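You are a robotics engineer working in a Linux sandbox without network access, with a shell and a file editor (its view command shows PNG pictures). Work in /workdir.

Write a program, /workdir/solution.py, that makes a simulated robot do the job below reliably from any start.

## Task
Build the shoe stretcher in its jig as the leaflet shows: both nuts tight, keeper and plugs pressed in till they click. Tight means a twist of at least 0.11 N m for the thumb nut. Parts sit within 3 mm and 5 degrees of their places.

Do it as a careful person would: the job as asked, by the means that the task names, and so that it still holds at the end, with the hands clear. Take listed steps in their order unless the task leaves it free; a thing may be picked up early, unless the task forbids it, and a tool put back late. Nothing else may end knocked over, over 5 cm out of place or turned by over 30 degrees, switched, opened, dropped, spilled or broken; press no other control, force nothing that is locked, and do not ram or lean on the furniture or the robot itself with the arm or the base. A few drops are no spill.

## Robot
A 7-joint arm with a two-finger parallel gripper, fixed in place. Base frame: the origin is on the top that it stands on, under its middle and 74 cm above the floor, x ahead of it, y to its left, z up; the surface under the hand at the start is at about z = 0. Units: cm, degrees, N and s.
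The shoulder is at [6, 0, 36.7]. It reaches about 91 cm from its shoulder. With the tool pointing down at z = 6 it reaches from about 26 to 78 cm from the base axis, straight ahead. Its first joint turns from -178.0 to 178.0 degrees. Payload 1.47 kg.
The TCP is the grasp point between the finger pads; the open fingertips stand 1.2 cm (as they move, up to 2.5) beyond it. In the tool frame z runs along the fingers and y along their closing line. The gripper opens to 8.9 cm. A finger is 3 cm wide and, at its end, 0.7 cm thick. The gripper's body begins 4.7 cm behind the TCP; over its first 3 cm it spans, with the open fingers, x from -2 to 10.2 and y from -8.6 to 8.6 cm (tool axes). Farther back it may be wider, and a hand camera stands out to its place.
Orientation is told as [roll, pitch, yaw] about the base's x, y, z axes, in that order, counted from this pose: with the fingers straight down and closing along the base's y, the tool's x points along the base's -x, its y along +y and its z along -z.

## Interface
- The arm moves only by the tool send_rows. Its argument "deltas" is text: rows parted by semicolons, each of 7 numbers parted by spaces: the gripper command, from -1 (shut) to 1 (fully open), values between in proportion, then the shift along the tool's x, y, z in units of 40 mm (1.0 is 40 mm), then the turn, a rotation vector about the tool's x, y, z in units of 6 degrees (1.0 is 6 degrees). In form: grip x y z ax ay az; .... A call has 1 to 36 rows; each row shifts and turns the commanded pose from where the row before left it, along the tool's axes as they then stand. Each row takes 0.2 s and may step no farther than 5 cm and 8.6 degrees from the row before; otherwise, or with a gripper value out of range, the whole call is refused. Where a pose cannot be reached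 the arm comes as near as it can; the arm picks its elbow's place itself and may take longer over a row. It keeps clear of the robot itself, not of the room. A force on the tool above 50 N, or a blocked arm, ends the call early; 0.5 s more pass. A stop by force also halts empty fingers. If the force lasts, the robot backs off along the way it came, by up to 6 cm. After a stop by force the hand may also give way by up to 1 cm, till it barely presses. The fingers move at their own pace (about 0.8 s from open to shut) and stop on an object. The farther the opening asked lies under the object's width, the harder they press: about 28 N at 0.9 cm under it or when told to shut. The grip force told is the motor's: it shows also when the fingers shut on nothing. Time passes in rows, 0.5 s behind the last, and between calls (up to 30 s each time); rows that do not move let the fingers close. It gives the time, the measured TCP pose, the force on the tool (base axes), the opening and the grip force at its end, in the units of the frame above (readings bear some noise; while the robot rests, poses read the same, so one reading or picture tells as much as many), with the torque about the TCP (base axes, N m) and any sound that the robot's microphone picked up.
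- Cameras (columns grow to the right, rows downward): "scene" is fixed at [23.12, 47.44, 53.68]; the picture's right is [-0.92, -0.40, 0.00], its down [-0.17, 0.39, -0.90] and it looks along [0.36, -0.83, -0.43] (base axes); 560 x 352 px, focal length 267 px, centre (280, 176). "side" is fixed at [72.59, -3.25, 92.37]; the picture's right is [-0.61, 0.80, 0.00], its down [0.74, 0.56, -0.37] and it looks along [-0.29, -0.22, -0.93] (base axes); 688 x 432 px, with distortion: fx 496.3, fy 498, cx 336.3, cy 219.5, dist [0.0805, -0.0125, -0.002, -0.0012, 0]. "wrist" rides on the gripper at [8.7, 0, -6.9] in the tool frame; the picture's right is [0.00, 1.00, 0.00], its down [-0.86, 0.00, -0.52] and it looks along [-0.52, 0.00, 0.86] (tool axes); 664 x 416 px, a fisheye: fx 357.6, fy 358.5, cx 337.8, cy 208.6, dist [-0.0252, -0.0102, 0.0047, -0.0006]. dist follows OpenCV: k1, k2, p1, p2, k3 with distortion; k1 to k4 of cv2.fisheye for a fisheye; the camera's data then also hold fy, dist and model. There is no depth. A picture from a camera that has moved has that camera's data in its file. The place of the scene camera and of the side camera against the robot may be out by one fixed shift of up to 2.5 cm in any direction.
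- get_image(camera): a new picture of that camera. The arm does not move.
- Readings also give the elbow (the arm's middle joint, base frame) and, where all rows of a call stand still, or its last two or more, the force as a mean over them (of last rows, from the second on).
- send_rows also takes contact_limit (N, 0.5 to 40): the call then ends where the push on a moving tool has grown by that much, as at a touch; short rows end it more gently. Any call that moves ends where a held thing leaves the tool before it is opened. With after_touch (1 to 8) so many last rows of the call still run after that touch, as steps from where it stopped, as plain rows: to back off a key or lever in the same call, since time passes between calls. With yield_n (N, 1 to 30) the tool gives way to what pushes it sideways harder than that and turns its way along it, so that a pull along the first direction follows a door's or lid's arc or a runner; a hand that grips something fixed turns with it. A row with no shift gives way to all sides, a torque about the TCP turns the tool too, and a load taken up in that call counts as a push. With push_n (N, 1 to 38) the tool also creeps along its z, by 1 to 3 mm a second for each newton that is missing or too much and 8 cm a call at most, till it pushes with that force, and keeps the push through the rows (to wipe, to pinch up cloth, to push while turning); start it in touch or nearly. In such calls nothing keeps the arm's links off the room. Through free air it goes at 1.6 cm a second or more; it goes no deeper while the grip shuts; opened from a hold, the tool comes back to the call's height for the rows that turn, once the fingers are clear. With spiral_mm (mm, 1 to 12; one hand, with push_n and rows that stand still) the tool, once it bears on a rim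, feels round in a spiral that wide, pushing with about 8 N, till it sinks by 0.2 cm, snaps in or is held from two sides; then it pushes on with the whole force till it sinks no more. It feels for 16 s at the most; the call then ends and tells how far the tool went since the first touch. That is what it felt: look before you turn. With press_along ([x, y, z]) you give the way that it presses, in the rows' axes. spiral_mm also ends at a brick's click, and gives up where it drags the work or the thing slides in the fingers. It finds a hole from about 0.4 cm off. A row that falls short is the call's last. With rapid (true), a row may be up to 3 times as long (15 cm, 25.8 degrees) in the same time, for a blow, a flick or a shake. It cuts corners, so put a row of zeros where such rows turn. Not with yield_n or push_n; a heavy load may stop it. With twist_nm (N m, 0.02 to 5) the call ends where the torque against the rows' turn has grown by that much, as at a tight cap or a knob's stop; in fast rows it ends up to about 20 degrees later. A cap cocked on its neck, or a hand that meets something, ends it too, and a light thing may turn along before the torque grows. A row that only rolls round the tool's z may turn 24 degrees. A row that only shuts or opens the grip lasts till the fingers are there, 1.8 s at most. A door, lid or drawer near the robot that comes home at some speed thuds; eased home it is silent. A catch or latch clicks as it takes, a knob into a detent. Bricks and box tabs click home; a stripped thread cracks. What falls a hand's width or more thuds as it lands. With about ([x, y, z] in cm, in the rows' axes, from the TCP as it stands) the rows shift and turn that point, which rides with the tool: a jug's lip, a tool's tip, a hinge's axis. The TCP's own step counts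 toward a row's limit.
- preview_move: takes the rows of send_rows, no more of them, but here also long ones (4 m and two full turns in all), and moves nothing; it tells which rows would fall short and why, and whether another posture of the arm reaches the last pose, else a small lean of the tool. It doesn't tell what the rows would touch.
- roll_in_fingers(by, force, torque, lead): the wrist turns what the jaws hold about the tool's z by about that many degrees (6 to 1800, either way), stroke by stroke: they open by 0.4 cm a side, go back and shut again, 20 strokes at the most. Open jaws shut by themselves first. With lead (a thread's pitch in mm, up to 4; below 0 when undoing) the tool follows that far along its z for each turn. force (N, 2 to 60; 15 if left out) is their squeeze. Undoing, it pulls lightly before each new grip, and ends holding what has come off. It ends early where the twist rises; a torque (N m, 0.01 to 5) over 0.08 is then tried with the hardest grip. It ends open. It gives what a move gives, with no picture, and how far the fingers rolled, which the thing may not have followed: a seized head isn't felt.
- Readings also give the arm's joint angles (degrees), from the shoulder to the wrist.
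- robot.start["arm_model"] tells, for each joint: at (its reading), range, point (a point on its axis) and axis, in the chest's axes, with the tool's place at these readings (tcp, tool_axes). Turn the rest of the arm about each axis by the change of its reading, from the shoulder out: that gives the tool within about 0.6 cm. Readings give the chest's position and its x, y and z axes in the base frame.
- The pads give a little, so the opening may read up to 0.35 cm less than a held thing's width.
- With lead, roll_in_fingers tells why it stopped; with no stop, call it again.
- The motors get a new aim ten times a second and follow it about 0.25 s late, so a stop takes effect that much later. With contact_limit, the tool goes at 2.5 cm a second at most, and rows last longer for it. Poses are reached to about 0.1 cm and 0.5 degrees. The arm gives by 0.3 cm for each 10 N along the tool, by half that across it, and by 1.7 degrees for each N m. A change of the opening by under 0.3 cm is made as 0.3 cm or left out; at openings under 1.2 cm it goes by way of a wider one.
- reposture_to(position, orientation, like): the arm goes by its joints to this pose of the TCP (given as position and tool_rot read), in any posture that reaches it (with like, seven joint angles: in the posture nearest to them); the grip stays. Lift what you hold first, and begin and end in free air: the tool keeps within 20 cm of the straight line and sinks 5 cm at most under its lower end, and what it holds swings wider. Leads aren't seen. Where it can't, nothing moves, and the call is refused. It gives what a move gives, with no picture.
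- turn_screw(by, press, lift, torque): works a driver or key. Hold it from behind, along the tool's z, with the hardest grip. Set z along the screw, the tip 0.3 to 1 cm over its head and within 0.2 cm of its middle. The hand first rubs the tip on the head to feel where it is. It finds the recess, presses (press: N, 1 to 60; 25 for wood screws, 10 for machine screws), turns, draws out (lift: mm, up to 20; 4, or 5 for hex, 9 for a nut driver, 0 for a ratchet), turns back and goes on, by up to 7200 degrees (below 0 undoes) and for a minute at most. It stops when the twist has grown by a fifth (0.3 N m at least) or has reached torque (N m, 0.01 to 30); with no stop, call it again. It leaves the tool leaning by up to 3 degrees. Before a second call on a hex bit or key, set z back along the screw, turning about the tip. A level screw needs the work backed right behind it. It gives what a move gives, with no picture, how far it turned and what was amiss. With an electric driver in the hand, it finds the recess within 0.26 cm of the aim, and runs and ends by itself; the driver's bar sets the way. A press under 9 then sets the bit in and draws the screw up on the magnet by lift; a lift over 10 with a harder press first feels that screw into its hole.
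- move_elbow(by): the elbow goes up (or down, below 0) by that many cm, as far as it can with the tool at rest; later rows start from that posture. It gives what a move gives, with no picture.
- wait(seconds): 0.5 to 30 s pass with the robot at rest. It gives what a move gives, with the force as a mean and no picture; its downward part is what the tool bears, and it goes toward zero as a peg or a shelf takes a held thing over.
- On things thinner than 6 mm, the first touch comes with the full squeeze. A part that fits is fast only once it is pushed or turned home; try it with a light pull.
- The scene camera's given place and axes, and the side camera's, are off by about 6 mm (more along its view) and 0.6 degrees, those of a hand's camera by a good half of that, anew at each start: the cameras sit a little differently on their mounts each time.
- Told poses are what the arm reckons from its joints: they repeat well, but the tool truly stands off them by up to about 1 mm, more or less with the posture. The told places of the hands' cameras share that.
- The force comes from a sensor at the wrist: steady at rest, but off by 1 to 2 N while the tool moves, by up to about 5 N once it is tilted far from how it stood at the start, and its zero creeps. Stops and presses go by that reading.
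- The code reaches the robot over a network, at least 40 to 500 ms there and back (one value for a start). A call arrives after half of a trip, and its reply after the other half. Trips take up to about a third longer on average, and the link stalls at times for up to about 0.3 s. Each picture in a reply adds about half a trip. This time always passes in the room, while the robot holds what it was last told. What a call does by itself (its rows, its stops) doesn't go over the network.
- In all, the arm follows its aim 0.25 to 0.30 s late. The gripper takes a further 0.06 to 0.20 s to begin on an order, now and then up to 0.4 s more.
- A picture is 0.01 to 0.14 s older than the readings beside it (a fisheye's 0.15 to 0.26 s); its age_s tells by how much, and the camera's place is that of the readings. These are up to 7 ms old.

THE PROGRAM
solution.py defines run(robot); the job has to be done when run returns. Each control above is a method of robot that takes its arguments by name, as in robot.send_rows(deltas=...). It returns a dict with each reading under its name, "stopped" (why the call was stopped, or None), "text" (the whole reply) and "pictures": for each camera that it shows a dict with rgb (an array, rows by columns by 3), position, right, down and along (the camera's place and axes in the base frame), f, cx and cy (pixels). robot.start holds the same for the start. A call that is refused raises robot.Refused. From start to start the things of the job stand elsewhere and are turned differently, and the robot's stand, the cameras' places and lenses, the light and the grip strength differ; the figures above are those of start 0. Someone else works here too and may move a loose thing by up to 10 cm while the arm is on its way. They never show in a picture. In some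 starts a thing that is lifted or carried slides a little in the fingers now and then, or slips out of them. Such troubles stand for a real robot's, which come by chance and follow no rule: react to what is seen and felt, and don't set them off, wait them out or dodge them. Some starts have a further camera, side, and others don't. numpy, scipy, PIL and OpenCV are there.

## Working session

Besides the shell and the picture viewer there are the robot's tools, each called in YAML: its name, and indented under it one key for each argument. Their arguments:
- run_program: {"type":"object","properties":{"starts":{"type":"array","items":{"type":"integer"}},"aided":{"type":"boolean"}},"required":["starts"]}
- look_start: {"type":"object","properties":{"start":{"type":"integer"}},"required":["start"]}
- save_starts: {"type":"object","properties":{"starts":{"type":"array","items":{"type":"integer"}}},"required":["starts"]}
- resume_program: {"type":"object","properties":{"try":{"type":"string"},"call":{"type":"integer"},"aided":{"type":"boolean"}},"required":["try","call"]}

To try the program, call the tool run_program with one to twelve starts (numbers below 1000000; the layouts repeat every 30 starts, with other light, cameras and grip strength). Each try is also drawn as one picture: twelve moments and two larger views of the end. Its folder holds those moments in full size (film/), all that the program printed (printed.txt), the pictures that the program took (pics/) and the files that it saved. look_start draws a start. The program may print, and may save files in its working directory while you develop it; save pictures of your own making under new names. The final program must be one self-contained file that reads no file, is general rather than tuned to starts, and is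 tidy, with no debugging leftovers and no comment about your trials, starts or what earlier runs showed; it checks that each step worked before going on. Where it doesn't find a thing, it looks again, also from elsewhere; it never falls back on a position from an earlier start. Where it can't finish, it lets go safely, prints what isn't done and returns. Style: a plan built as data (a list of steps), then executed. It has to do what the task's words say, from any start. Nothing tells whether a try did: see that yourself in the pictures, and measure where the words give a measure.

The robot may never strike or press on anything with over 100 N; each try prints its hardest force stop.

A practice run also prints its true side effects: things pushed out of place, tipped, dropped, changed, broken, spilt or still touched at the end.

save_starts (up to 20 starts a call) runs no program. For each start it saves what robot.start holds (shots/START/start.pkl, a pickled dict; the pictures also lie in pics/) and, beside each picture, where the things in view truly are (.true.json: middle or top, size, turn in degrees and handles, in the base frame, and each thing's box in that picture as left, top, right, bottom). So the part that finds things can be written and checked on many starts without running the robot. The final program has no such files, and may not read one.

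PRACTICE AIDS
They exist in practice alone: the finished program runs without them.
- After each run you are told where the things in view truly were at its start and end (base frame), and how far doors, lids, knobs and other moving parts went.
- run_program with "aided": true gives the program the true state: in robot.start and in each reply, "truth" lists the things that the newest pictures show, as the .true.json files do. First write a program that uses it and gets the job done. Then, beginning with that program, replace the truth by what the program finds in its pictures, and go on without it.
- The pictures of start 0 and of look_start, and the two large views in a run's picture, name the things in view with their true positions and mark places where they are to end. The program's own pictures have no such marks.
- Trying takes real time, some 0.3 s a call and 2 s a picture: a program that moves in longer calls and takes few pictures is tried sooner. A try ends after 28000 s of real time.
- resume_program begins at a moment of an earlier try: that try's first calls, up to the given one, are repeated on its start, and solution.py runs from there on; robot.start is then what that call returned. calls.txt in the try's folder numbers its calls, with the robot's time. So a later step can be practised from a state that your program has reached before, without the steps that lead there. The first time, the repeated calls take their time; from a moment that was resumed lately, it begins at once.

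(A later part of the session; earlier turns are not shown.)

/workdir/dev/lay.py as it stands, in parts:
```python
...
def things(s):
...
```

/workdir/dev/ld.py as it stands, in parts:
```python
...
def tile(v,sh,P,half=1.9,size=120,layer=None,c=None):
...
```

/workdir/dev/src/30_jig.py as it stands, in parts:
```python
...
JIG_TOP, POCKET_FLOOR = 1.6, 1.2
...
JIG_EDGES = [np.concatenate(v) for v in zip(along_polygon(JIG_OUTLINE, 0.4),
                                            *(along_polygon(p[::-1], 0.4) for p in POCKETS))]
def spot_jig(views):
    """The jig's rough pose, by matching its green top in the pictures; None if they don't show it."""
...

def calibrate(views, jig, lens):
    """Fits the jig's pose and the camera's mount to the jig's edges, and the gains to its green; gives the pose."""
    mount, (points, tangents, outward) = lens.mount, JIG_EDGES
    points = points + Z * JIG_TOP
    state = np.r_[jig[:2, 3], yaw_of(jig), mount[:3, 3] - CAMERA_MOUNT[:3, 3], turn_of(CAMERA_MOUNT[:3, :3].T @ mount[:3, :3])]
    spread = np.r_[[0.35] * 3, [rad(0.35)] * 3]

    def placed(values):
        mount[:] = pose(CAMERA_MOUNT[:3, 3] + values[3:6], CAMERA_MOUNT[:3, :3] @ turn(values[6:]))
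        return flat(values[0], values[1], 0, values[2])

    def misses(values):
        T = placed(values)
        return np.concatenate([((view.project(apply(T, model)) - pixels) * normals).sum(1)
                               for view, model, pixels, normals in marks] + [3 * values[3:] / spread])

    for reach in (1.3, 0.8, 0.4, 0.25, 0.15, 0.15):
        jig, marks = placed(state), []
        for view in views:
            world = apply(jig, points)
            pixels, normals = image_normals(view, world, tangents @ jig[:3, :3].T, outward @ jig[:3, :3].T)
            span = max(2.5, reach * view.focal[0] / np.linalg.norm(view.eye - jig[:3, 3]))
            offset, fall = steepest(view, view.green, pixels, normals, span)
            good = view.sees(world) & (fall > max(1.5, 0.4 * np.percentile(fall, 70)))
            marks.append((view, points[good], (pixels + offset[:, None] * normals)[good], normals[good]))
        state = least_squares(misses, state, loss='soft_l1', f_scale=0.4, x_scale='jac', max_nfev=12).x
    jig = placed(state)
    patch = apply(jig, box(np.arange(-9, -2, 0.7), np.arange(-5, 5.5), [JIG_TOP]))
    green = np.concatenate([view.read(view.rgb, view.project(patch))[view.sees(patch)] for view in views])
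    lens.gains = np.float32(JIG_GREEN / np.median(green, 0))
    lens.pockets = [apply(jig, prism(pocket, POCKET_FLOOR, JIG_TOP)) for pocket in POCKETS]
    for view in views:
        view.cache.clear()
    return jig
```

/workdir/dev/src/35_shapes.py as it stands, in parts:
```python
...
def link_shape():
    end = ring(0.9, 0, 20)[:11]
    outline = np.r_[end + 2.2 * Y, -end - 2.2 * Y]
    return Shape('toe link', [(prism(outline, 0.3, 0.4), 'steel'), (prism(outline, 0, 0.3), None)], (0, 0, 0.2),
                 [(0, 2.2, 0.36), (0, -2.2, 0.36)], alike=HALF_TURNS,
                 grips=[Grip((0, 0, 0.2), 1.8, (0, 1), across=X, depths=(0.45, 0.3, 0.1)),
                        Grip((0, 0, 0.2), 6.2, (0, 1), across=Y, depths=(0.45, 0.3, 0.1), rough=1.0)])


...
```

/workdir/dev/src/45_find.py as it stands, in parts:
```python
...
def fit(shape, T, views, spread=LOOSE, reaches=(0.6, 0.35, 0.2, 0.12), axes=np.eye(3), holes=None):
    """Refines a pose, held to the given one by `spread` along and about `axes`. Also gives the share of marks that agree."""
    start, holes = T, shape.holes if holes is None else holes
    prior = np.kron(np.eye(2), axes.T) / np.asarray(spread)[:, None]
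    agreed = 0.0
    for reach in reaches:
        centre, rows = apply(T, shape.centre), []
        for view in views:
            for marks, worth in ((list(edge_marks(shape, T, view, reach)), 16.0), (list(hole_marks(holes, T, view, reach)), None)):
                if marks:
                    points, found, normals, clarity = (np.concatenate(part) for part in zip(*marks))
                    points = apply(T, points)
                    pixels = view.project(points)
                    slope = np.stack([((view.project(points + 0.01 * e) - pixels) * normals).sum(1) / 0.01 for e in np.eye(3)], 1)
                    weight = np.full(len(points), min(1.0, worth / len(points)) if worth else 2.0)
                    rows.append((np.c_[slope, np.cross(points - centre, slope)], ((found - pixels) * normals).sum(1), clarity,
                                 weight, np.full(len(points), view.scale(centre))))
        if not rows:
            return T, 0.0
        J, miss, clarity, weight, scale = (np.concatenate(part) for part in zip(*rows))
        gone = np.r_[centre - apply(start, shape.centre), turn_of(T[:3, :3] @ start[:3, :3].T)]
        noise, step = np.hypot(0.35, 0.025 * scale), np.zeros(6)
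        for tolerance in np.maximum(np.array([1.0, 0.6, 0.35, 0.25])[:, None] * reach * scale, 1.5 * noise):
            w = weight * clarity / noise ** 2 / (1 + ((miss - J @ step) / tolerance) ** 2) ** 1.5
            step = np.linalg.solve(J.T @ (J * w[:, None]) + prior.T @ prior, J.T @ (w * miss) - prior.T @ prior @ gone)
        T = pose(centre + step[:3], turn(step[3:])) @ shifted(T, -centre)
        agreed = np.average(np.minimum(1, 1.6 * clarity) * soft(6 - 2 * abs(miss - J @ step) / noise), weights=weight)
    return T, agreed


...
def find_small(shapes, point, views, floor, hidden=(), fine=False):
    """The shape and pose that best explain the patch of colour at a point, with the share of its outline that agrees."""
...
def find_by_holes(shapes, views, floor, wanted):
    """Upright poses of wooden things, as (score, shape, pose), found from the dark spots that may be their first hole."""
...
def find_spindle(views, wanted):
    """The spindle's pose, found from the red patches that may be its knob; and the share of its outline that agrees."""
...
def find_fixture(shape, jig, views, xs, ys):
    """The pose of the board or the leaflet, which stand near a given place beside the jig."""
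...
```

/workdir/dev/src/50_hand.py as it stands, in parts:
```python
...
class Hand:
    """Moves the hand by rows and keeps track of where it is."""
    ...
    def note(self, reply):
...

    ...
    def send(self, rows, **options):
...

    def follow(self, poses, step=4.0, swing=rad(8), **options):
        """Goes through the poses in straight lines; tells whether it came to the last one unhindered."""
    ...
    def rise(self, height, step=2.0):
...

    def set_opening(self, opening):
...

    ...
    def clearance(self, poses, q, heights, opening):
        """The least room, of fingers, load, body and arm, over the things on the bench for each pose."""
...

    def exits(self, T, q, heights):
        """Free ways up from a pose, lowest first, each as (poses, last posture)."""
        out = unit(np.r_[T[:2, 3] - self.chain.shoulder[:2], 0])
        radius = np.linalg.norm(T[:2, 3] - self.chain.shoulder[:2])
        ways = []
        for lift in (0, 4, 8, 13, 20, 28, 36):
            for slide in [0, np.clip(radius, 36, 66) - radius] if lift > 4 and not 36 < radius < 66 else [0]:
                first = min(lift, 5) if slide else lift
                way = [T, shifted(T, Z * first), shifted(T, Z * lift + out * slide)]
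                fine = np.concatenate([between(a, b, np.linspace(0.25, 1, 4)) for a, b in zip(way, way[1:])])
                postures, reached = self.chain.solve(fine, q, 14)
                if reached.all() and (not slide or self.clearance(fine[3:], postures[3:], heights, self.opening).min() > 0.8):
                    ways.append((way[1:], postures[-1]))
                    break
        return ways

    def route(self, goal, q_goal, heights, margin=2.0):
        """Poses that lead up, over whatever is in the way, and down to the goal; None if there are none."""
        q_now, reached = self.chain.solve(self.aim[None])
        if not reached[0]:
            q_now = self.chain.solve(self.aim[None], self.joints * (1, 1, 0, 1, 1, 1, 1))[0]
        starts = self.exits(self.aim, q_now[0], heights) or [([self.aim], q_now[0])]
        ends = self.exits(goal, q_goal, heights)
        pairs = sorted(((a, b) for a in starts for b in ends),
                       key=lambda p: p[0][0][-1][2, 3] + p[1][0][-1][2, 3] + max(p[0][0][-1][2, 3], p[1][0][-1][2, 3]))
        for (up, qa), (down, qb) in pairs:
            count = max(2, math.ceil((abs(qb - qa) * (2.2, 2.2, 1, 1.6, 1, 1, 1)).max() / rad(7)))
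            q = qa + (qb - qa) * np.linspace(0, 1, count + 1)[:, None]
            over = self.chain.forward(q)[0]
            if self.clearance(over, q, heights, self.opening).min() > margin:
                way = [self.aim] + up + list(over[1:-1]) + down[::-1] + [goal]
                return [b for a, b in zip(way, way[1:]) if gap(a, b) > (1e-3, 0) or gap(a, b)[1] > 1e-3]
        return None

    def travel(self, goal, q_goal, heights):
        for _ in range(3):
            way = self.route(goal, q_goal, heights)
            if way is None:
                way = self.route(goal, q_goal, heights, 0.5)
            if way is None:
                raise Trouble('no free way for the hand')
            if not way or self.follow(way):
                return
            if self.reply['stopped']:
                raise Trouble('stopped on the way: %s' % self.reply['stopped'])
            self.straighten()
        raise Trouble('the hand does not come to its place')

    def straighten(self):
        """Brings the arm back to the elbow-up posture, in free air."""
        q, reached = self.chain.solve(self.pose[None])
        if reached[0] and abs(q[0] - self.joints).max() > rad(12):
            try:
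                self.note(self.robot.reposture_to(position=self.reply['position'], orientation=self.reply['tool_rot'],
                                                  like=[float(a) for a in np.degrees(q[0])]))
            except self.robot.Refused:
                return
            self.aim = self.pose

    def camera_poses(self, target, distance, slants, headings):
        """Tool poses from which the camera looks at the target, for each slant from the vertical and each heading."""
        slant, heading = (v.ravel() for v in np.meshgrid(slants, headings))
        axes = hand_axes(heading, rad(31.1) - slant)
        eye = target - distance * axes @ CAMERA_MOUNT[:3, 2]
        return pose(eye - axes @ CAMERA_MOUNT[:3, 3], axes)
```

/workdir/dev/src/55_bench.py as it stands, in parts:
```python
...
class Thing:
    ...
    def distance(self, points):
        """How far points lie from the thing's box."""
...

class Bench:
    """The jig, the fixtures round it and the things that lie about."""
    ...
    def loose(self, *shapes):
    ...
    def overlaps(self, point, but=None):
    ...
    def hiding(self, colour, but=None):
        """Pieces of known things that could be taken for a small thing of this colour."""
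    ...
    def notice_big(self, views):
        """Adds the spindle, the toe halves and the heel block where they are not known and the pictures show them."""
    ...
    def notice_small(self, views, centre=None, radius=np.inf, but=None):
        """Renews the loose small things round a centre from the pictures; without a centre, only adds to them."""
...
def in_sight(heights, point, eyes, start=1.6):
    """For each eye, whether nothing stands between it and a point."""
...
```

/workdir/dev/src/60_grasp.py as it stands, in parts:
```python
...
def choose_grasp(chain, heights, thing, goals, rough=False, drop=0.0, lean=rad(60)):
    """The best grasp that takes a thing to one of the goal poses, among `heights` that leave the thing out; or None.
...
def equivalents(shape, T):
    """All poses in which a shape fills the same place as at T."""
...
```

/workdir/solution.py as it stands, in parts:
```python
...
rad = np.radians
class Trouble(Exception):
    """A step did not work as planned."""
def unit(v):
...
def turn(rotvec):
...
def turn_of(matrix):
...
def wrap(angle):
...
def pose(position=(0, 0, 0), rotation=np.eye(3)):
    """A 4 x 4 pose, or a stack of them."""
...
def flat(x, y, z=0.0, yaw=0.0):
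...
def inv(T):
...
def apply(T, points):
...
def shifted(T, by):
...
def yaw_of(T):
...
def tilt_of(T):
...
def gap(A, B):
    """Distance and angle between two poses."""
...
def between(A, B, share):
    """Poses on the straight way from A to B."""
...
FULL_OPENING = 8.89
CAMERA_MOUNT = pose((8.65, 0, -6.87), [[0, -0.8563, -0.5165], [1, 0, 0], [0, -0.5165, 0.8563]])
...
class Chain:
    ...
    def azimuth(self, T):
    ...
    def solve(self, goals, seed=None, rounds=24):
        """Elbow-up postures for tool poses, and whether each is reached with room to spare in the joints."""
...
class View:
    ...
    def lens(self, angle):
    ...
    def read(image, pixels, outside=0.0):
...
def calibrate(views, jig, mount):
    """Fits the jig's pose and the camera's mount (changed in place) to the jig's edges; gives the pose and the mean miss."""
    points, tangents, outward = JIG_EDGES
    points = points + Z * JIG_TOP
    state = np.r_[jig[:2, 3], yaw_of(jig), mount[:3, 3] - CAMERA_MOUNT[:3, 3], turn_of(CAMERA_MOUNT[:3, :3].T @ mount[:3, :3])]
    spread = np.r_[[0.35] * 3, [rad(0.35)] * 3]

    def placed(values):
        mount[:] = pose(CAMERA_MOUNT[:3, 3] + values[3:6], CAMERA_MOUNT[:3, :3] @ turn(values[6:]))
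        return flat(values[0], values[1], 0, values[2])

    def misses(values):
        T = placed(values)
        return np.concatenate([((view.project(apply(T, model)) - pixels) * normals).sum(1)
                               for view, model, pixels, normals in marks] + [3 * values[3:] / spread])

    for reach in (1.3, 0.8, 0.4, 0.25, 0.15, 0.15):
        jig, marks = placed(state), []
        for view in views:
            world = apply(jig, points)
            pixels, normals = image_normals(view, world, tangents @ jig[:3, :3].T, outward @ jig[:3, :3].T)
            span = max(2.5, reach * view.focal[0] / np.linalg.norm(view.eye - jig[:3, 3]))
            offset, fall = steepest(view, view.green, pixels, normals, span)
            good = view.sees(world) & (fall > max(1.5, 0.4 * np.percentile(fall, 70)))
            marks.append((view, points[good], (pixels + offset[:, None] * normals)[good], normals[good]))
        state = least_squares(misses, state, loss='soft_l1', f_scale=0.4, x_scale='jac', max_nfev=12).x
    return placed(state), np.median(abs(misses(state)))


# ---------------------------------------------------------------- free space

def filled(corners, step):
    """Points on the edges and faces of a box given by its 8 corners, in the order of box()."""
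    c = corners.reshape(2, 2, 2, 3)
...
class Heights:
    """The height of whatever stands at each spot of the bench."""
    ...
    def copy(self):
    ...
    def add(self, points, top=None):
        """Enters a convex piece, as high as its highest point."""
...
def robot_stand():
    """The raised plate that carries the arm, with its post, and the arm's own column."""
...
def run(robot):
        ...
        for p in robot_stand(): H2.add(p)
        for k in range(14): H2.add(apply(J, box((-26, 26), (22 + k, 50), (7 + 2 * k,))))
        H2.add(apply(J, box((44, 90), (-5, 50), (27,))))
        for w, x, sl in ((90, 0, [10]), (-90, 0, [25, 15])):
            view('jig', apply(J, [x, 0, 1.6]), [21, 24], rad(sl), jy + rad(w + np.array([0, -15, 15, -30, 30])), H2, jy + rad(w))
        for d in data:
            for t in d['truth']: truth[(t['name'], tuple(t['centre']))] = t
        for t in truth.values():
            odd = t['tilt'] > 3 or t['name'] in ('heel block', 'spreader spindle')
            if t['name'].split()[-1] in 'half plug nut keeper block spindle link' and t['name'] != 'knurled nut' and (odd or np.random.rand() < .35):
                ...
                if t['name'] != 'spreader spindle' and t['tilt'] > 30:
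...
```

```bash
cd /workdir/dev; python - <<'E'
s=open('src/50_hand.py').read()
a=s.index("    def exits("); b=s.index("    def route(")
s=s[:a]+'''    def exits(self, T, q, heights):
        """Free ways up from a pose, straight or toward the middle of the arm's range, each as (poses, last posture)."""
        out = T[:2, 3] - self.chain.shoulder[:2]
        slide = np.r_[unit(out) * np.clip(np.linalg.norm(out), 38, 66) - out, 0]
        ways = [[T, T, shifted(T, Z * lift)] for lift in (0, 4, 8, 13, 20, 28, 36)]
        if np.linalg.norm(slide) > 1:
            ways += [[T, shifted(T, Z * first), shifted(T, Z * lift + slide)] for first, lift in ((0, 4), (4, 8), (8, 13), (4, 20), (8, 30))]
        fine = np.array([np.concatenate([between(a, b, np.linspace(0.2, 1, 5)) for a, b in zip(way, way[1:])]) for way in ways])
        postures, reached = self.chain.solve(fine.reshape(-1, 4, 4), q, 16)
        room = self.clearance(fine.reshape(-1, 4, 4), postures, heights, self.opening).reshape(-1, 10)
        free = reached.reshape(-1, 10).all(1) & ((np.arange(len(ways)) < 7) | (room[:, 5:].min(1) > 0.8))
        return [(way[1:], last) for way, last, ok in zip(ways, postures[9::10], free) if ok]

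'''+s[b:]
s=s.replace("""key=lambda p: p[0][0][-1][2, 3] + p[1][0][-1][2, 3] + max(p[0][0][-1][2, 3], p[1][0][-1][2, 3]))""",
"""key=lambda p: gap(self.aim, p[0][0][-1])[0] + gap(goal, p[1][0][-1])[0] + max(p[0][0][-1][2, 3], p[1][0][-1][2, 3]))""")
s=s.replace("if gap(a, b) > (1e-3, 0) or gap(a, b)[1] > 1e-3]","if max(gap(a, b)) > 1e-3]")
s=s.replace('''    def travel(self, goal, q_goal, heights):
        for _ in range(3):
''','''    def travel(self, goal, q_goal, heights):
        for _ in range(3):
''')
open('src/50_hand.py','w').write(s)
E
cat > src/70_eye.py <<'E'
# ---------------------------------------------------------------- looking for things

HEADINGS = rad(np.arange(0, 360, 15))
SEARCH_SPOTS = [(-25, 8), (0, 8), (25, 8), (22, -17), (-24, -16), (-32, 28), (32, 28), (0, -19), (-44, 4), (0, 18)]


class Scout:
    """Takes pictures with the hand's camera and keeps the bench's record up to date."""

    def __init__(self, hand):
        self.hand, self.bench, self.jig_views = hand, None, []

    def peer(self, point, heights, distances, slants, others=()):
        """A picture of a point, from the first distance and slant if possible, and from another side than `others`."""
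        hand = self.hand
        tools = np.concatenate([hand.camera_poses(point, distance, rad(slants), HEADINGS) for distance in distances])
        costs = np.repeat(0.25 * np.arange(len(distances)), len(tools) // len(distances))
        costs += np.tile(0.3 * np.arange(len(slants)), len(tools) // len(slants))
        eyes = apply(tools, [CAMERA_MOUNT[:3, 3]])[:, 0]
        for other in others:
            along = unit(eyes - point) @ unit(other.eye - point)
            costs += 4 * np.maximum(along - np.cos(rad(1.1 * slants[0] + 10)), 0)
        q, reached = hand.chain.solve(tools)
        costs += 0.08 * abs(q - hand.joints).sum(1) + 2.0 * ~in_sight(heights, point, eyes) + 2 * np.maximum(abs(q[:, 6]) - 2.7, 0)
        free = np.flatnonzero(reached)
        free = free[hand.clearance(tools[free], q[free], heights, FULL_OPENING) > 1.5] if len(free) else free
        for k in free[np.argsort(costs[free])][:6]:
            if hand.route(tools[k], q[k], heights, 1.0) is not None:
                hand.travel(tools[k], q[k], heights, FULL_OPENING)
                return hand.look()
        return None

    def pictures(self, point, count, distances, slants, heights=None):
        views, heights = [], heights or self.bench.heights()
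        for _ in range(count):
            view = self.peer(point, heights, distances, slants, views)
            views += [view] if view else []
        return views

    def overview(self, point, heights=None):
        return self.pictures(point, 1, (43, 48, 36), (0, 10, 20, 30, 40, 50), heights)

    def survey(self):
        """Finds the jig, the board and the leaflet, sets the camera right, and notes what lies about."""
        hand, unknown = self.hand, Heights(27.5)
        for piece in robot_stand():
            unknown.add(piece)
        hand.rise(max(32 - hand.pose[2, 3], 0.5))
        views, jig, ahead = [], None, hand.chain.azimuth(hand.pose)
        for swing in (0, -0.8, 0.8, -1.6, 1.6, 0.4, -0.4):
            if jig is None:
                views += self.overview(hand.chain.shoulder * (1, 1, 0) + 45 * turn(Z * (ahead + swing))[:, 0], unknown)
                jig = spot_jig(views)
        if jig is None:
            raise Trouble('the jig is not to be seen')
        for x, y in SEARCH_SPOTS[:3]:
            views += self.overview(apply(jig, (x, y, 0)), unknown)
        jig = calibrate(views, jig, hand.lens)
        board = find_fixture(BOARD, jig, views, np.arange(0, 14, 0.7), np.arange(12, 19, 0.5))
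        leaflet = find_fixture(LEAFLET, jig, views, np.arange(-12, 8, 1.0), np.arange(20, 30, 0.5))
        if board is None or leaflet is None:
            raise Trouble('the parts board or the leaflet is not to be seen')
        cautious = Bench(jig, board, leaflet).fixtures
        cautious.cells = np.maximum(cautious.cells, 5.5)
        close = self.pictures(apply(jig, (0, 0, JIG_TOP)), 2, (21, 24, 28), (20, 10, 30), cautious)
        views += close
        jig = calibrate(views, jig, hand.lens)
        self.bench = Bench(jig, board, leaflet)
        self.bench.notice_big(views)
        self.bench.notice_small(views)

    def inspect(self, thing):
        """Measures a loose thing from close by and gives the pictures; forgets it if it isn't there."""
        bench, point = self.bench, thing.middle

        def near(points):
            return thing.distance(points) < 2.5

        if thing.shape is SPINDLE:
            views = self.pictures(point, 2, (24, 28, 34), (30, 20, 40, 50))
            T, score = find_spindle(views, near) if views else (None, 0)
            shape, found = SPINDLE, score > 0.35
        elif thing.shape in LEAST_SCORE:
            views = self.pictures(point, 2, (20, 24, 30), (25, 15, 35, 45, 55))
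            kin = [HEEL] if thing.shape is HEEL else list(TOES.values())
            score, shape, T = (views and find_by_holes(kin, views, bench.floor, near) or [(0, thing.shape, None)])[0]
            found = score > LEAST_SCORE[shape]
        else:
            slants = (30, 20, 40, 50) if thing.shape is LINK else (57, 48, 38, 28)
            views = self.pictures(point, 2, (16, 19, 23, 28), slants)
            colour = thing.shape.colour
            shape, T, score = find_small(SMALL[colour], point, views, bench.floor, bench.hiding(colour), fine=True)
            found = score > 0.4 and not bench.overlaps(apply(T, shape.centre), but=thing)
        if found:
            thing.shape, thing.pose, thing.score = shape, T, score
        else:
            bench.things.remove(thing)
        if views:
            bench.notice_small(views, point, thing.shape.size + 5, but=thing)
        return views if found else None

    def find(self, shape, choose=None):
        """A loose thing of this shape, freshly measured, and its pictures. Looks about until it has one."""
        bench, spots = self.bench, [apply(self.bench.jig, (x, y, 0)) for x, y in SEARCH_SPOTS[3:] + SEARCH_SPOTS]
        doubted = []
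        while spots:
            known = [t for t in bench.loose(shape) if all(np.linalg.norm(t.middle - p) > 1.0 for p in doubted[:-3])]
            if known and len(doubted) < 12:
                thing = choose(known) if choose else known[0]
                point = thing.middle
                views = self.inspect(thing)
                if views and thing.shape is shape:
                    return thing, views
                doubted.append(point)
                spots.insert(0, point * (1, 1, 0))
            views = self.overview(spots.pop(0))
            if views:
                bench.notice_big(views)
                bench.notice_small(views)
        raise Trouble('no %s to be found' % shape.name)


E
cat > src/80_build.py <<'E'
# ---------------------------------------------------------------- the plan

@dataclass
class Step:
    """One part to fit. `seat` gives its place from the poses of the `carriers`: the jig or earlier steps' parts.

    The part meets its guides `entry` above the seat, and the hand may let go of it `drop` above the seat.
    """
    name: str
    shape: Shape
    carriers: tuple
    seat: callable
    finish: str
    entry: float
    drop: float = 0.0


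def at(x, y, z):
    return lambda carrier: flat(*apply(carrier, (x, y, z)), yaw_of(carrier))


def spindle_seat(left, right, heel):
    middle = (apply(left, TOES[1].holes[1]) + apply(right, TOES[-1].holes[1])) / 2
    ahead = middle - heel[:3, 3]
    return flat(*middle[:2], POCKET_FLOOR + 3.2, math.atan2(ahead[1], ahead[0])) @ flat(-9.9, 0)


def link_seat(left, right):
    a, b = apply(left, (5.55, -0.5, 2.6)), apply(right, (5.55, 0.5, 2.6))
    return flat(*(a + b) / 2, math.atan2(b[0] - a[0], a[1] - b[1]))


LEFT, RIGHT = 'left toe half', 'right toe half'
PLAN = [
    Step(LEFT, TOES[1], ('jig',), at(6.75, 2.7, POCKET_FLOOR), 'lay', 0.4),
    Step(RIGHT, TOES[-1], ('jig',), at(6.75, -2.7, POCKET_FLOOR), 'lay', 0.4),
    Step('heel block', HEEL, ('jig',), at(-12.78, 0, POCKET_FLOOR), 'lay', 0.4),
    Step('spindle', SPINDLE, (LEFT, RIGHT, 'heel block'), spindle_seat, 'lay', 2.9),
    Step('keeper', KEEPER, ('heel block',), at(0.9, 0, 3.5), 'press', 1.0, 0.5),
    Step('toe link', LINK, (LEFT, RIGHT), link_seat, 'lay', 1.7, 0.4),
    Step('left nut', NUT, (LEFT,), at(5.55, -0.5, 3.0), 'screw', 1.3),
    Step('right nut', NUT, (RIGHT,), at(5.55, 0.5, 3.0), 'screw', 1.3),
    Step('left instep plug', PLUG, (LEFT,), at(-3.03, -0.49, 3.0), 'press', 1.0, 0.5),
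    Step('right instep plug', PLUG, (RIGHT,), at(-3.03, 0.49, 3.0), 'press', 1.0, 0.5),
    Step('left front plug', PLUG, (LEFT,), at(2.17, -0.1, 1.6), 'press', 1.0, 0.5),
    Step('right front plug', PLUG, (RIGHT,), at(2.17, 0.1, 1.6), 'press', 1.0, 0.5),
]


# ---------------------------------------------------------------- doing it

class Builder:
    """Carries out the plan's steps."""

    def __init__(self, robot):
        self.hand = Hand(robot)
        self.scout = Scout(self.hand)
        self.fitted = {}

    @property
    def bench(self):
        return self.scout.bench

    def seat(self, step):
        return step.seat(*(self.bench.jig if name == 'jig' else self.fitted[name].pose for name in step.carriers))

    def take(self, thing, grasp):
        """Picks a thing up; gives its pose in the tool's frame."""
        hand, shape = self.hand, thing.shape
        hand.travel(shifted(grasp.pick, Z * 3.0), grasp.q_pick, self.bench.heights(), grasp.opening)
        seen, agreed = fit(shape, thing.pose, [hand.look()], np.r_[0.06, 0.06, 0.02, 0.002, 0.002, 0.005], (0.3, 0.2, 0.12))
        if agreed < 0.3:
            raise Trouble('the %s is no longer where it was' % shape.name)
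        pick, thing.pose = seen @ inv(thing.pose) @ grasp.pick, seen
        hand.follow([shifted(pick, Z * 1.5)], 1.0)
        if not hand.follow([pick], 0.5, contact_limit=6):
            hand.rise(3)
            raise Trouble('the fingers do not come down round the %s' % shape.name)
        hand.set_opening(0)
        if not -0.55 < hand.opening - grasp.grip.width < 0.25:
            hand.set_opening(grasp.opening)
            hand.rise(3)
            raise Trouble('the fingers missed the %s' % shape.name)
        held = inv(hand.pose) @ thing.pose
        held = squared(held, grasp.grip)
        hand.load = apply(held, shape.points)
        hand.rise(2.0, 1.0)
        return held

    def in_hand(self, thing, held, view):
        """The pose in the tool's frame of a thing that may have slid in the fingers."""
        T, agreed = fit(thing.shape, view.hand @ held, [view], np.r_[0.08, 0.02, 0.15, 0.003, 0.04, 0.003],
                        (0.5, 0.3, 0.2, 0.12), view.hand[:3, :3])
        return inv(view.hand) @ T, agreed

    def remeasure(self, names, views, spread):
        for name in names:
            if name == 'jig':
                self.bench.jig = calibrate(views, self.bench.jig, self.hand.lens, fresh=False)
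            else:
                carrier = self.fitted[name]
                carrier.pose = fit(carrier.shape, carrier.pose, views, spread, (0.3, 0.2, 0.12))[0]

    def bring(self, step, thing, grasp, held):
        """Holds a part just over its guides; gives the tool's pose for the part in its seat."""
        hand = self.hand
        hand.travel(shifted(grasp.put, Z * (step.entry + 1.6)), grasp.q_put, self.bench.heights(thing))
        view = hand.look()
        held, agreed = self.in_hand(thing, held, view)
        self.remeasure(step.carriers, [view], np.r_[0.08, 0.08, 0.01, 0.001, 0.001, 0.004])
        now, seat = hand.pose @ held, self.seat(step)
        if step.shape.round:
            seat = flat(*seat[:3, 3], yaw_of(now))
        seat = min(equivalents(step.shape, seat), key=lambda T: gap(T, now)[1])
        put = seat @ inv(held)
        hand.follow([shifted(put, Z * (step.entry + 0.9))], 1.0)
        hand.follow([shifted(put, Z * (step.entry + 0.4))], 1.0)
        return put, held

    def let_go(self, opening):
        self.hand.set_opening(opening)
        self.hand.load = np.zeros((0, 3))

    def do(self, step):
        hand = self.hand
        thing, views = self.scout.find(step.shape)
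        grasp = choose_grasp(hand.chain, self.bench.heights(thing), thing, equivalents(step.shape, self.seat(step)),
                             drop=step.drop, lean=rad(3 if step.finish == 'screw' else 50))
        if grasp is None:
            raise Trouble('no grasp')
        held = self.take(thing, grasp)
        put, held = self.bring(step, thing, grasp, held)
        getattr(self, step.finish)(step, put, grasp)
        thing.pose, thing.fitted = put @ held, True
        self.fitted[step.name] = thing
        hand.rise(3.0)
        self.check(step)

    def lay(self, step, put, grasp):
        hand = self.hand
        hand.follow([shifted(put, -Z * 0.25)], 0.25, contact_limit=4)
        self.let_go(grasp.release)

    def press(self, step, put, grasp):
        hand = self.hand
        hand.follow([shifted(put, -Z * 0.1)], 0.25, contact_limit=4)
        hand.send([[-1, 0, 0, 0, 0, 0, 0]] * 15, push_n=36, press_along=[float(v) for v in -hand.pose[2, :3]])
        hand.aim = hand.pose
        self.let_go(grasp.release)

    def screw(self, step, put, grasp):
        hand = self.hand
        hand.follow([shifted(put, -Z * 0.1)], 0.25, contact_limit=3)
        for _ in range(3):
            hand.note(hand.robot.roll_in_fingers(by=1800, torque=0.16, lead=1.0))
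            if hand.reply['stopped']:
                break
        hand.aim = hand.pose
        self.let_go(grasp.release)

    def check(self, step):
        thing = self.fitted[step.name]
        views = self.scout.pictures(thing.middle, 2, (18, 22, 27), (35, 25, 45))
        self.remeasure([name for name in self.fitted if self.fitted[name].shape in LEAST_SCORE], views, np.r_[0.3, 0.3, 0.1, 0.02, 0.02, 0.05])
        thing.pose, agreed = fit(thing.shape, thing.pose, views, np.r_[0.5, 0.5, 0.5, 0.1, 0.1, 0.1])
        return agreed


def squared(held, grip):
    """A thing's pose in the tool's frame once the jaws have centred it and turned it square to them."""
    if grip.around is None:
        across = held[:3, :3] @ grip.across
        swing = np.cross(across, Y * np.sign(across[1]))
    else:
        around = held[:3, :3] @ grip.around
        swing = np.cross(around, unit(around * (1, 0, 1)))
    centre = apply(held, grip.centre)
    return pose(centre * (1, 0, 1), turn(swing)) @ shifted(held, -centre)


def run(robot):
    builder = Builder(robot)
    builder.scout.survey()
    for step in PLAN:
        builder.do(step)
E
python - <<'E'
s=open('src/50_hand.py').read()
s=s.replace('''    def travel(self, goal, q_goal, heights):
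        for _ in range(3):
''','''    def travel(self, goal, q_goal, heights, opening=None):
        """Goes to a pose through free air; an empty hand may first be given an opening."""
        if opening is not None and abs(opening - self.asked) > 0.05:
            self.set_opening(opening)
        for _ in range(3):
''')
s=s.replace('''            if not way or self.follow(way):
                return
''','''            if not way or self.follow(way):
                return self.straighten(heights)
''')
s=s.replace("            self.straighten()\n        raise","            self.straighten(heights, rad(10))\n        raise")
a=s.index("    def straighten("); b=s.index("    def camera_poses(")
s=s[:a]+'''    def straighten(self, heights, astray=rad(35)):
        """Brings an arm that has gone astray back to the elbow-up posture, where it is in free air."""
        q, reached = self.chain.solve(self.pose[None])
        if reached[0] and abs(q[0] - self.joints).max() > astray and self.clearance(self.pose[None], q, heights, self.opening)[0] > 7:
            try:
                self.note(self.robot.reposture_to(position=self.reply['position'], orientation=self.reply['tool_rot'],
                                                  like=[float(a) for a in np.degrees(q[0])]))
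            except self.robot.Refused:
                return
            self.aim = self.pose

'''+s[b:]
open('src/50_hand.py','w').write(s)
s=open('src/30_jig.py').read()
s=s.replace('''def calibrate(views, jig, lens):
    """Fits the jig's pose and the camera's mount to the jig's edges, and the gains to its green; gives the pose."""
    mount, (points, tangents, outward) = lens.mount, JIG_EDGES
    points = points + Z * JIG_TOP
    state = np.r_[jig[:2, 3], yaw_of(jig), mount[:3, 3] - CAMERA_MOUNT[:3, 3], turn_of(CAMERA_MOUNT[:3, :3].T @ mount[:3, :3])]
    spread = np.r_[[0.35] * 3, [rad(0.35)] * 3]

    def placed(values):
        mount[:] = pose(CAMERA_MOUNT[:3, 3] + values[3:6], CAMERA_MOUNT[:3, :3] @ turn(values[6:]))
        return flat(values[0], values[1], 0, values[2])
''','''def fit_jig(views, jig, reaches, mount=None):
    """Fits the jig's pose to its edges in the pictures; and with it the camera's mount, in place, if that is given."""
    points, tangents, outward = JIG_EDGES
    points = points + Z * JIG_TOP
    state = np.r_[jig[:2, 3], yaw_of(jig)]
    usual, spread = state, np.array([0.3, 0.3, 0.003])
    if mount is not None:
        state = np.r_[state, mount[:3, 3] - CAMERA_MOUNT[:3, 3], turn_of(CAMERA_MOUNT[:3, :3].T @ mount[:3, :3])]
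        usual, spread = np.r_[usual, np.zeros(6)], np.r_[9, 9, 9, [0.35] * 3, [rad(0.35)] * 3]

    def placed(values):
        if mount is not None:
            mount[:] = pose(CAMERA_MOUNT[:3, 3] + values[3:6], CAMERA_MOUNT[:3, :3] @ turn(values[6:]))
        return flat(values[0], values[1], 0, values[2])
''')
s=s.replace("[3 * values[3:] / spread])","[3 * (values - usual) / spread])").replace("for reach in (1.3, 0.8, 0.4, 0.25, 0.15, 0.15):","for reach in reaches:")
s=s.replace('''    jig = placed(state)
    patch =''','''    return placed(state)


def calibrate(views, jig, lens):
    """Sets the camera's mount by the jig's edges and its gains by the jig's green; gives the jig's pose."""
    jig = fit_jig(views, jig, (1.3, 0.8, 0.4, 0.25, 0.15, 0.15), lens.mount)
    patch =''')
open('src/30_jig.py','w').write(s)
s=open('src/80_build.py').read()
s=s.replace("calibrate(views, self.bench.jig, self.hand.lens, fresh=False)","fit_jig(views, self.bench.jig, (0.2, 0.12))")
open('src/80_build.py','w').write(s)
E
cat > debug.py <<'E'


# ================================================================ DEV ONLY
import pickle, time, traceback, functools, os
np.set_printoptions(precision=2, suppress=True, linewidth=200)
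LOG = open('log.txt', 'w'); DATA = dict(views=[], events=[]); STATE = dict(b=None, calls=0, depth=0, t0=time.process_time())
def log(*a): print('  ' * STATE['depth'] + ' '.join(str(x) for x in a), file=LOG, flush=True)
def show_pose(T):
    b = STATE['b'].scout.bench
    P = T if b is None else inv(b.jig) @ T
    return '%s y%.1f t%.1f' % (P[:3, 3], np.degrees(yaw_of(P)), np.degrees(tilt_of(P)))
def brief(x):
    if isinstance(x, np.ndarray): return show_pose(x) if x.shape == (4, 4) else str(x) if x.size < 8 else 'arr%s' % (x.shape,)
    if isinstance(x, Thing): return '<%s %s s%.2f>' % (x.shape.name, show_pose(x.pose), x.score)
    if isinstance(x, (Shape, Step)): return x.name
    if isinstance(x, View): return 'v%d' % x.index
    if isinstance(x, Grasp): return '<grasp c%.2f w%.1f open %.1f/%.1f lean %.0f/%.0f q%s>' % (x.cost, x.grip.width, x.opening, x.release, 180 - np.degrees(tilt_of(x.pick)), 180 - np.degrees(tilt_of(x.put)), np.degrees(x.q_pick).round())
    if isinstance(x, (list, tuple)): return '(' + ', '.join(brief(v) for v in x) + ')'
    if isinstance(x, (float, np.floating)): return '%.2f' % x
    if isinstance(x, (str, int, bool, type(None), np.bool_)): return str(x)
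    return ''
def traced(owner, name, dump=False):
    f = owner[name] if isinstance(owner, dict) else getattr(owner, name)
    @functools.wraps(f)
    def g(*a, **k):
        log('>', name, *[brief(x) for x in a], '[call %d, t %.0f]' % (STATE['calls'], STATE['b'].hand.reply['clock']))
        if dump:
            b = STATE['b'].bench
            DATA['events'].append(dict(name=name, view=len(DATA['views']), things=[(t.shape.name, t.shape is TOES[-1], t.pose.copy(), t.fitted, t in a) for t in b.things], jig=b.jig, board=b.board, leaflet=b.leaflet))
        STATE['depth'] += 1
        try: r = f(*a, **k)
        except Trouble as e: log('TROUBLE', e); raise
        finally: STATE['depth'] -= 1
        log('<', name, brief(r), *[brief(x) + truth_of(x) for x in a if isinstance(x, Thing)])
        return r
    owner.__setitem__(name, g) if isinstance(owner, dict) else setattr(owner, name, g)
def truth_of(t):
    if not STATE.get('truth'): return ''
    c = apply(t.pose, (t.shape.points.min(0) + t.shape.points.max(0)) / 2)
    u = min(STATE['truth'], key=lambda u: np.linalg.norm(c - u['centre']))
    return ' TRUE %s d%s dyaw %.1f tilt %s' % (u['name'], c - u['centre'], np.degrees(wrap(yaw_of(t.pose) - rad(u['yaw']))), u['tilt'])
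_look = Hand.look
def look(self):
    v = _look(self); v.index = len(DATA['views']); d = STATE['last']; STATE['truth'] = d.get('truth')
    p = dict(d['pictures']['wrist']); p['rgb'] = cv2.imencode('.png', np.uint8(p['rgb']))[1]
    DATA['views'].append(dict(tag='', pic=p, hand=v.hand, opening=v.opening, truth=d.get('truth'), joints=self.joints))
    log('view', v.index, 'q', np.degrees(self.joints).round())
    return v
Hand.look = look
_fit = fit
def fit(shape, T, views, *a, **k):
    r = _fit(shape, T, views, *a, **k)
    import sys
    if sys._getframe(1).f_code.co_name not in ('find_small', 'find_by_holes', 'find_spindle', 'fit_spindle', '<listcomp>'):
        log('fit', shape.name, brief(views), 'moved', apply(r[0], shape.centre) - apply(T, shape.centre), np.degrees(turn_of(r[0][:3, :3] @ T[:3, :3].T)), 'agreed %.2f' % r[1], '->', show_pose(r[0]))
        DATA['events'].append(dict(name='fit', shape=shape.name, right=shape is TOES[-1], views=[v.index for v in views], before=T, after=r[0], by=sys._getframe(1).f_code.co_name))
    return r
class Spy:
    def __init__(self, robot): self.r = robot; self.start = robot.start; self.Refused = robot.Refused
    def __getattr__(self, name):
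        def call(**k):
            STATE['calls'] += 1; d = STATE['last'] = getattr(self.r, name)(**k)
            opts = {a: b for a, b in k.items() if a != 'deltas'}
            extra = [key for key in d if key not in ('position', 'tool_rot', 'ft_force', 'wrist_torque', 'width', 'finger_force', 'joint angles', 'elbow', 'clock', 'stopped', 'text', 'pictures', 'truth', 'chest position', 'chest axes')]
            if name != 'get_image' and (opts or d.get('stopped') or extra or k.get('deltas', '').count(';') == 0):
                log('#%d' % STATE['calls'], name, opts, 'z %.2f F%s M%s w%.2f' % (d['position'][2], d['ft_force'], d['wrist_torque'], d['width']), d['stopped'] or '', {x: d[x] for x in extra} or '',
                    *[l for l in d['text'].splitlines() if l.split(':')[0] not in d and l.strip() and l != d['stopped']])
            return d
        return call
for n in TRACE_BUILDER if 'TRACE_BUILDER' in globals() else [n for n in vars(Builder) if callable(vars(Builder)[n]) and n not in ('__init__', 'seat', 'let_go', 'remeasure', 'in_hand')]: traced(Builder, n)
traced(Scout, 'inspect', True); traced(Scout, 'survey'); traced(globals(), 'choose_grasp')
_fit_jig = fit_jig
def fit_jig(views, jig, *a):
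    r = _fit_jig(views, jig, *a); log('jig moved', r[:2, 3] - jig[:2, 3], np.degrees(wrap(yaw_of(r) - yaw_of(jig))).round(2)); return r
_init = Builder.__init__
def init(self, robot): _init(self, robot); STATE['b'] = self
Builder.__init__ = init
for n in ('notice_big', 'notice_small'):
    def wrapn(f, n=n):
        def g(self, *a, **k):
            before = list(self.things); f(self, *a, **k)
            for t in before:
                if t not in self.things: log(n, '-', brief(t))
            for t in self.things:
                if t not in before: log(n, '+', brief(t), truth_of(t) if len(a[0]) < 3 else '')
        return g
    setattr(Bench, n, wrapn(getattr(Bench, n)))
_run = globals().get('main', run)
def run(robot):
    try: _run(Spy(robot))
    except Exception: traceback.print_exc(file=LOG); print('CRASH', traceback.format_exc().splitlines()[-1])
    b = STATE['b']; DATA.update(mount=b.hand.lens.mount, gains=b.hand.lens.gains, arm={k: robot.start[k] for k in ('arm_model', 'chest position')})
    if b.bench: DATA.update(jig=b.bench.jig, board=b.bench.board, leaflet=b.bench.leaflet)
    pickle.dump(DATA, open('data.pkl', 'wb')); log('end calls %d views %d clock %.0f cpu %.0f' % (STATE['calls'], len(DATA['views']), b.hand.reply['clock'], time.process_time() - STATE['t0']))
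E
cat > mk <<'E'
#!/bin/bash
cd /workdir/dev; cat src/*.py $1 debug.py > ../solution.py; python -m py_compile ../solution.py && python -m pyflakes ../solution.py 2>/dev/null | grep -v 'imported but\|redefinition' | head
E
chmod +x mk; ./mk
```

```text
(no output)
```

run_program:
  starts: [1,2]
  aided: true

```text
start 1: the program ran to its end; ended at 87 s after 41 calls; force stops 0; side effects: none; picture: runs/010_start1/film.png
truly, at the start (base frame, cm): toe half middle [10.6, 37.9, 2.2], turned 87.0 degrees; toe half middle [0.5, 34.8, 2.2], turned 85.0 degrees; heel block middle [51.6, 6.3, 2.3], turned -107.0 degrees; spreader spindle middle [32.3, 36.5, 3.0], turned 0.0 degrees; toe link middle [49.0, 40.0, 1.9], turned 0.0 degrees; brass keeper middle [66.4, 27.5, 0.9], turned -19.0 degrees; thumb nut middle [35.7, 14.9, 0.5], turned -46.0 degrees; bunion plug middle [34.1, 22.2, 2.2], turned 140.0 degrees; bunion plug middle [18.1, 42.0, 1.0], turned 44.0 degrees; thumb nut middle [61.8, 18.4, 0.5], turned -162.0 degrees; bunion plug middle [44.5, 47.0, 1.0], turned 102.0 degrees; bunion plug middle [60.0, 47.4, 1.0], turned -73.0 degrees; parts board middle [40.3, 39.7, 1.3], turned 0.0 degrees
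truly, at the end (base frame, cm): toe half middle [10.6, 37.9, 2.2], turned 87.0 degrees; toe half middle [40.8, 27.1, 3.4], turned 0.0 degrees; heel block middle [51.6, 6.3, 2.3], turned -107.0 degrees; spreader spindle middle [32.3, 36.5, 3.0], turned 0.0 degrees; toe link middle [49.0, 40.0, 1.9], turned 0.0 degrees; brass keeper middle [66.4, 27.5, 0.9], turned -19.0 degrees; thumb nut middle [35.7, 14.9, 0.5], turned -46.0 degrees; bunion plug middle [34.1, 22.2, 2.2], turned 140.0 degrees; bunion plug middle [18.1, 42.0, 1.0], turned 44.0 degrees; thumb nut middle [61.8, 18.4, 0.5], turned -162.0 degrees; bunion plug middle [44.5, 47.0, 1.0], turned 102.0 degrees; bunion plug middle [60.0, 47.4, 1.0], turned -73.0 degrees; parts board middle [40.3, 39.7, 1.3], turned 0.0 degrees; leaflet middle [33.4, 59.8, 13.3], turned 0.0 degrees
CRASH <run_path>.Trouble: no grasp

start 2: the program ran to its end; ended at 40 s after 17 calls; force stops 0; side effects: none; picture: runs/010_start2/film.png
truly, at the start (base frame, cm): toe half middle [69.2, 28.2, 2.2], turned -39.0 degrees; toe half middle [77.1, 36.4, 2.2], turned -31.0 degrees; heel block middle [29.0, 15.5, 2.3], turned 135.0 degrees; spreader spindle middle [59.5, 7.9, 3.0], turned -135.0 degrees; toe link middle [50.2, -6.4, 1.9], turned -135.0 degrees; brass keeper middle [25.2, -2.1, 0.9], turned -7.0 degrees; thumb nut middle [38.7, -11.3, 1.3], turned -38.0 degrees; bunion plug middle [47.2, -10.1, 1.8], turned 76.0 degrees; bunion plug middle [81.0, 14.6, 1.0], turned -161.0 degrees; thumb nut middle [53.0, -25.8, 0.5], turned -119.0 degrees; bunion plug middle [44.8, 7.7, 2.2], turned -132.0 degrees; bunion plug middle [74.6, 13.1, 1.0], turned -62.0 degrees; parts board middle [56.2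, 0.0, 1.3], turned -135.0 degrees; sanding sleeve middle [24.5, -14.4, 2.5], turned -135.0 degrees
truly, at the end (base frame, cm): toe half middle [69.2, 28.2, 2.2], turned -39.0 degrees; toe half middle [77.1, 36.4, 2.2], turned -31.0 degrees; heel block middle [29.0, 15.5, 2.3], turned 135.0 degrees; spreader spindle middle [59.5, 7.9, 3.0], turned -135.0 degrees; toe link middle [50.2, -6.4, 1.9], turned -135.0 degrees; brass keeper middle [25.2, -2.1, 0.9], turned -7.0 degrees; thumb nut middle [38.7, -11.3, 1.3], turned -38.0 degrees; bunion plug middle [47.2, -10.1, 1.8], turned 76.0 degrees; bunion plug middle [81.0, 14.6, 1.0], turned -161.0 degrees; thumb nut middle [53.0, -25.8, 0.5], turned -119.0 degrees; bunion plug middle [44.8, 7.7, 2.2], turned -132.0 degrees; bunion plug middle [74.6, 13.1, 1.0], turned -62.0 degrees; parts board middle [56.2, 0.0, 1.3], turned -135.0 degrees; shine caddy middle [104.3, 64.0, 1.6], turned -135.0 degrees
CRASH <run_path>.Trouble: no grasp
```

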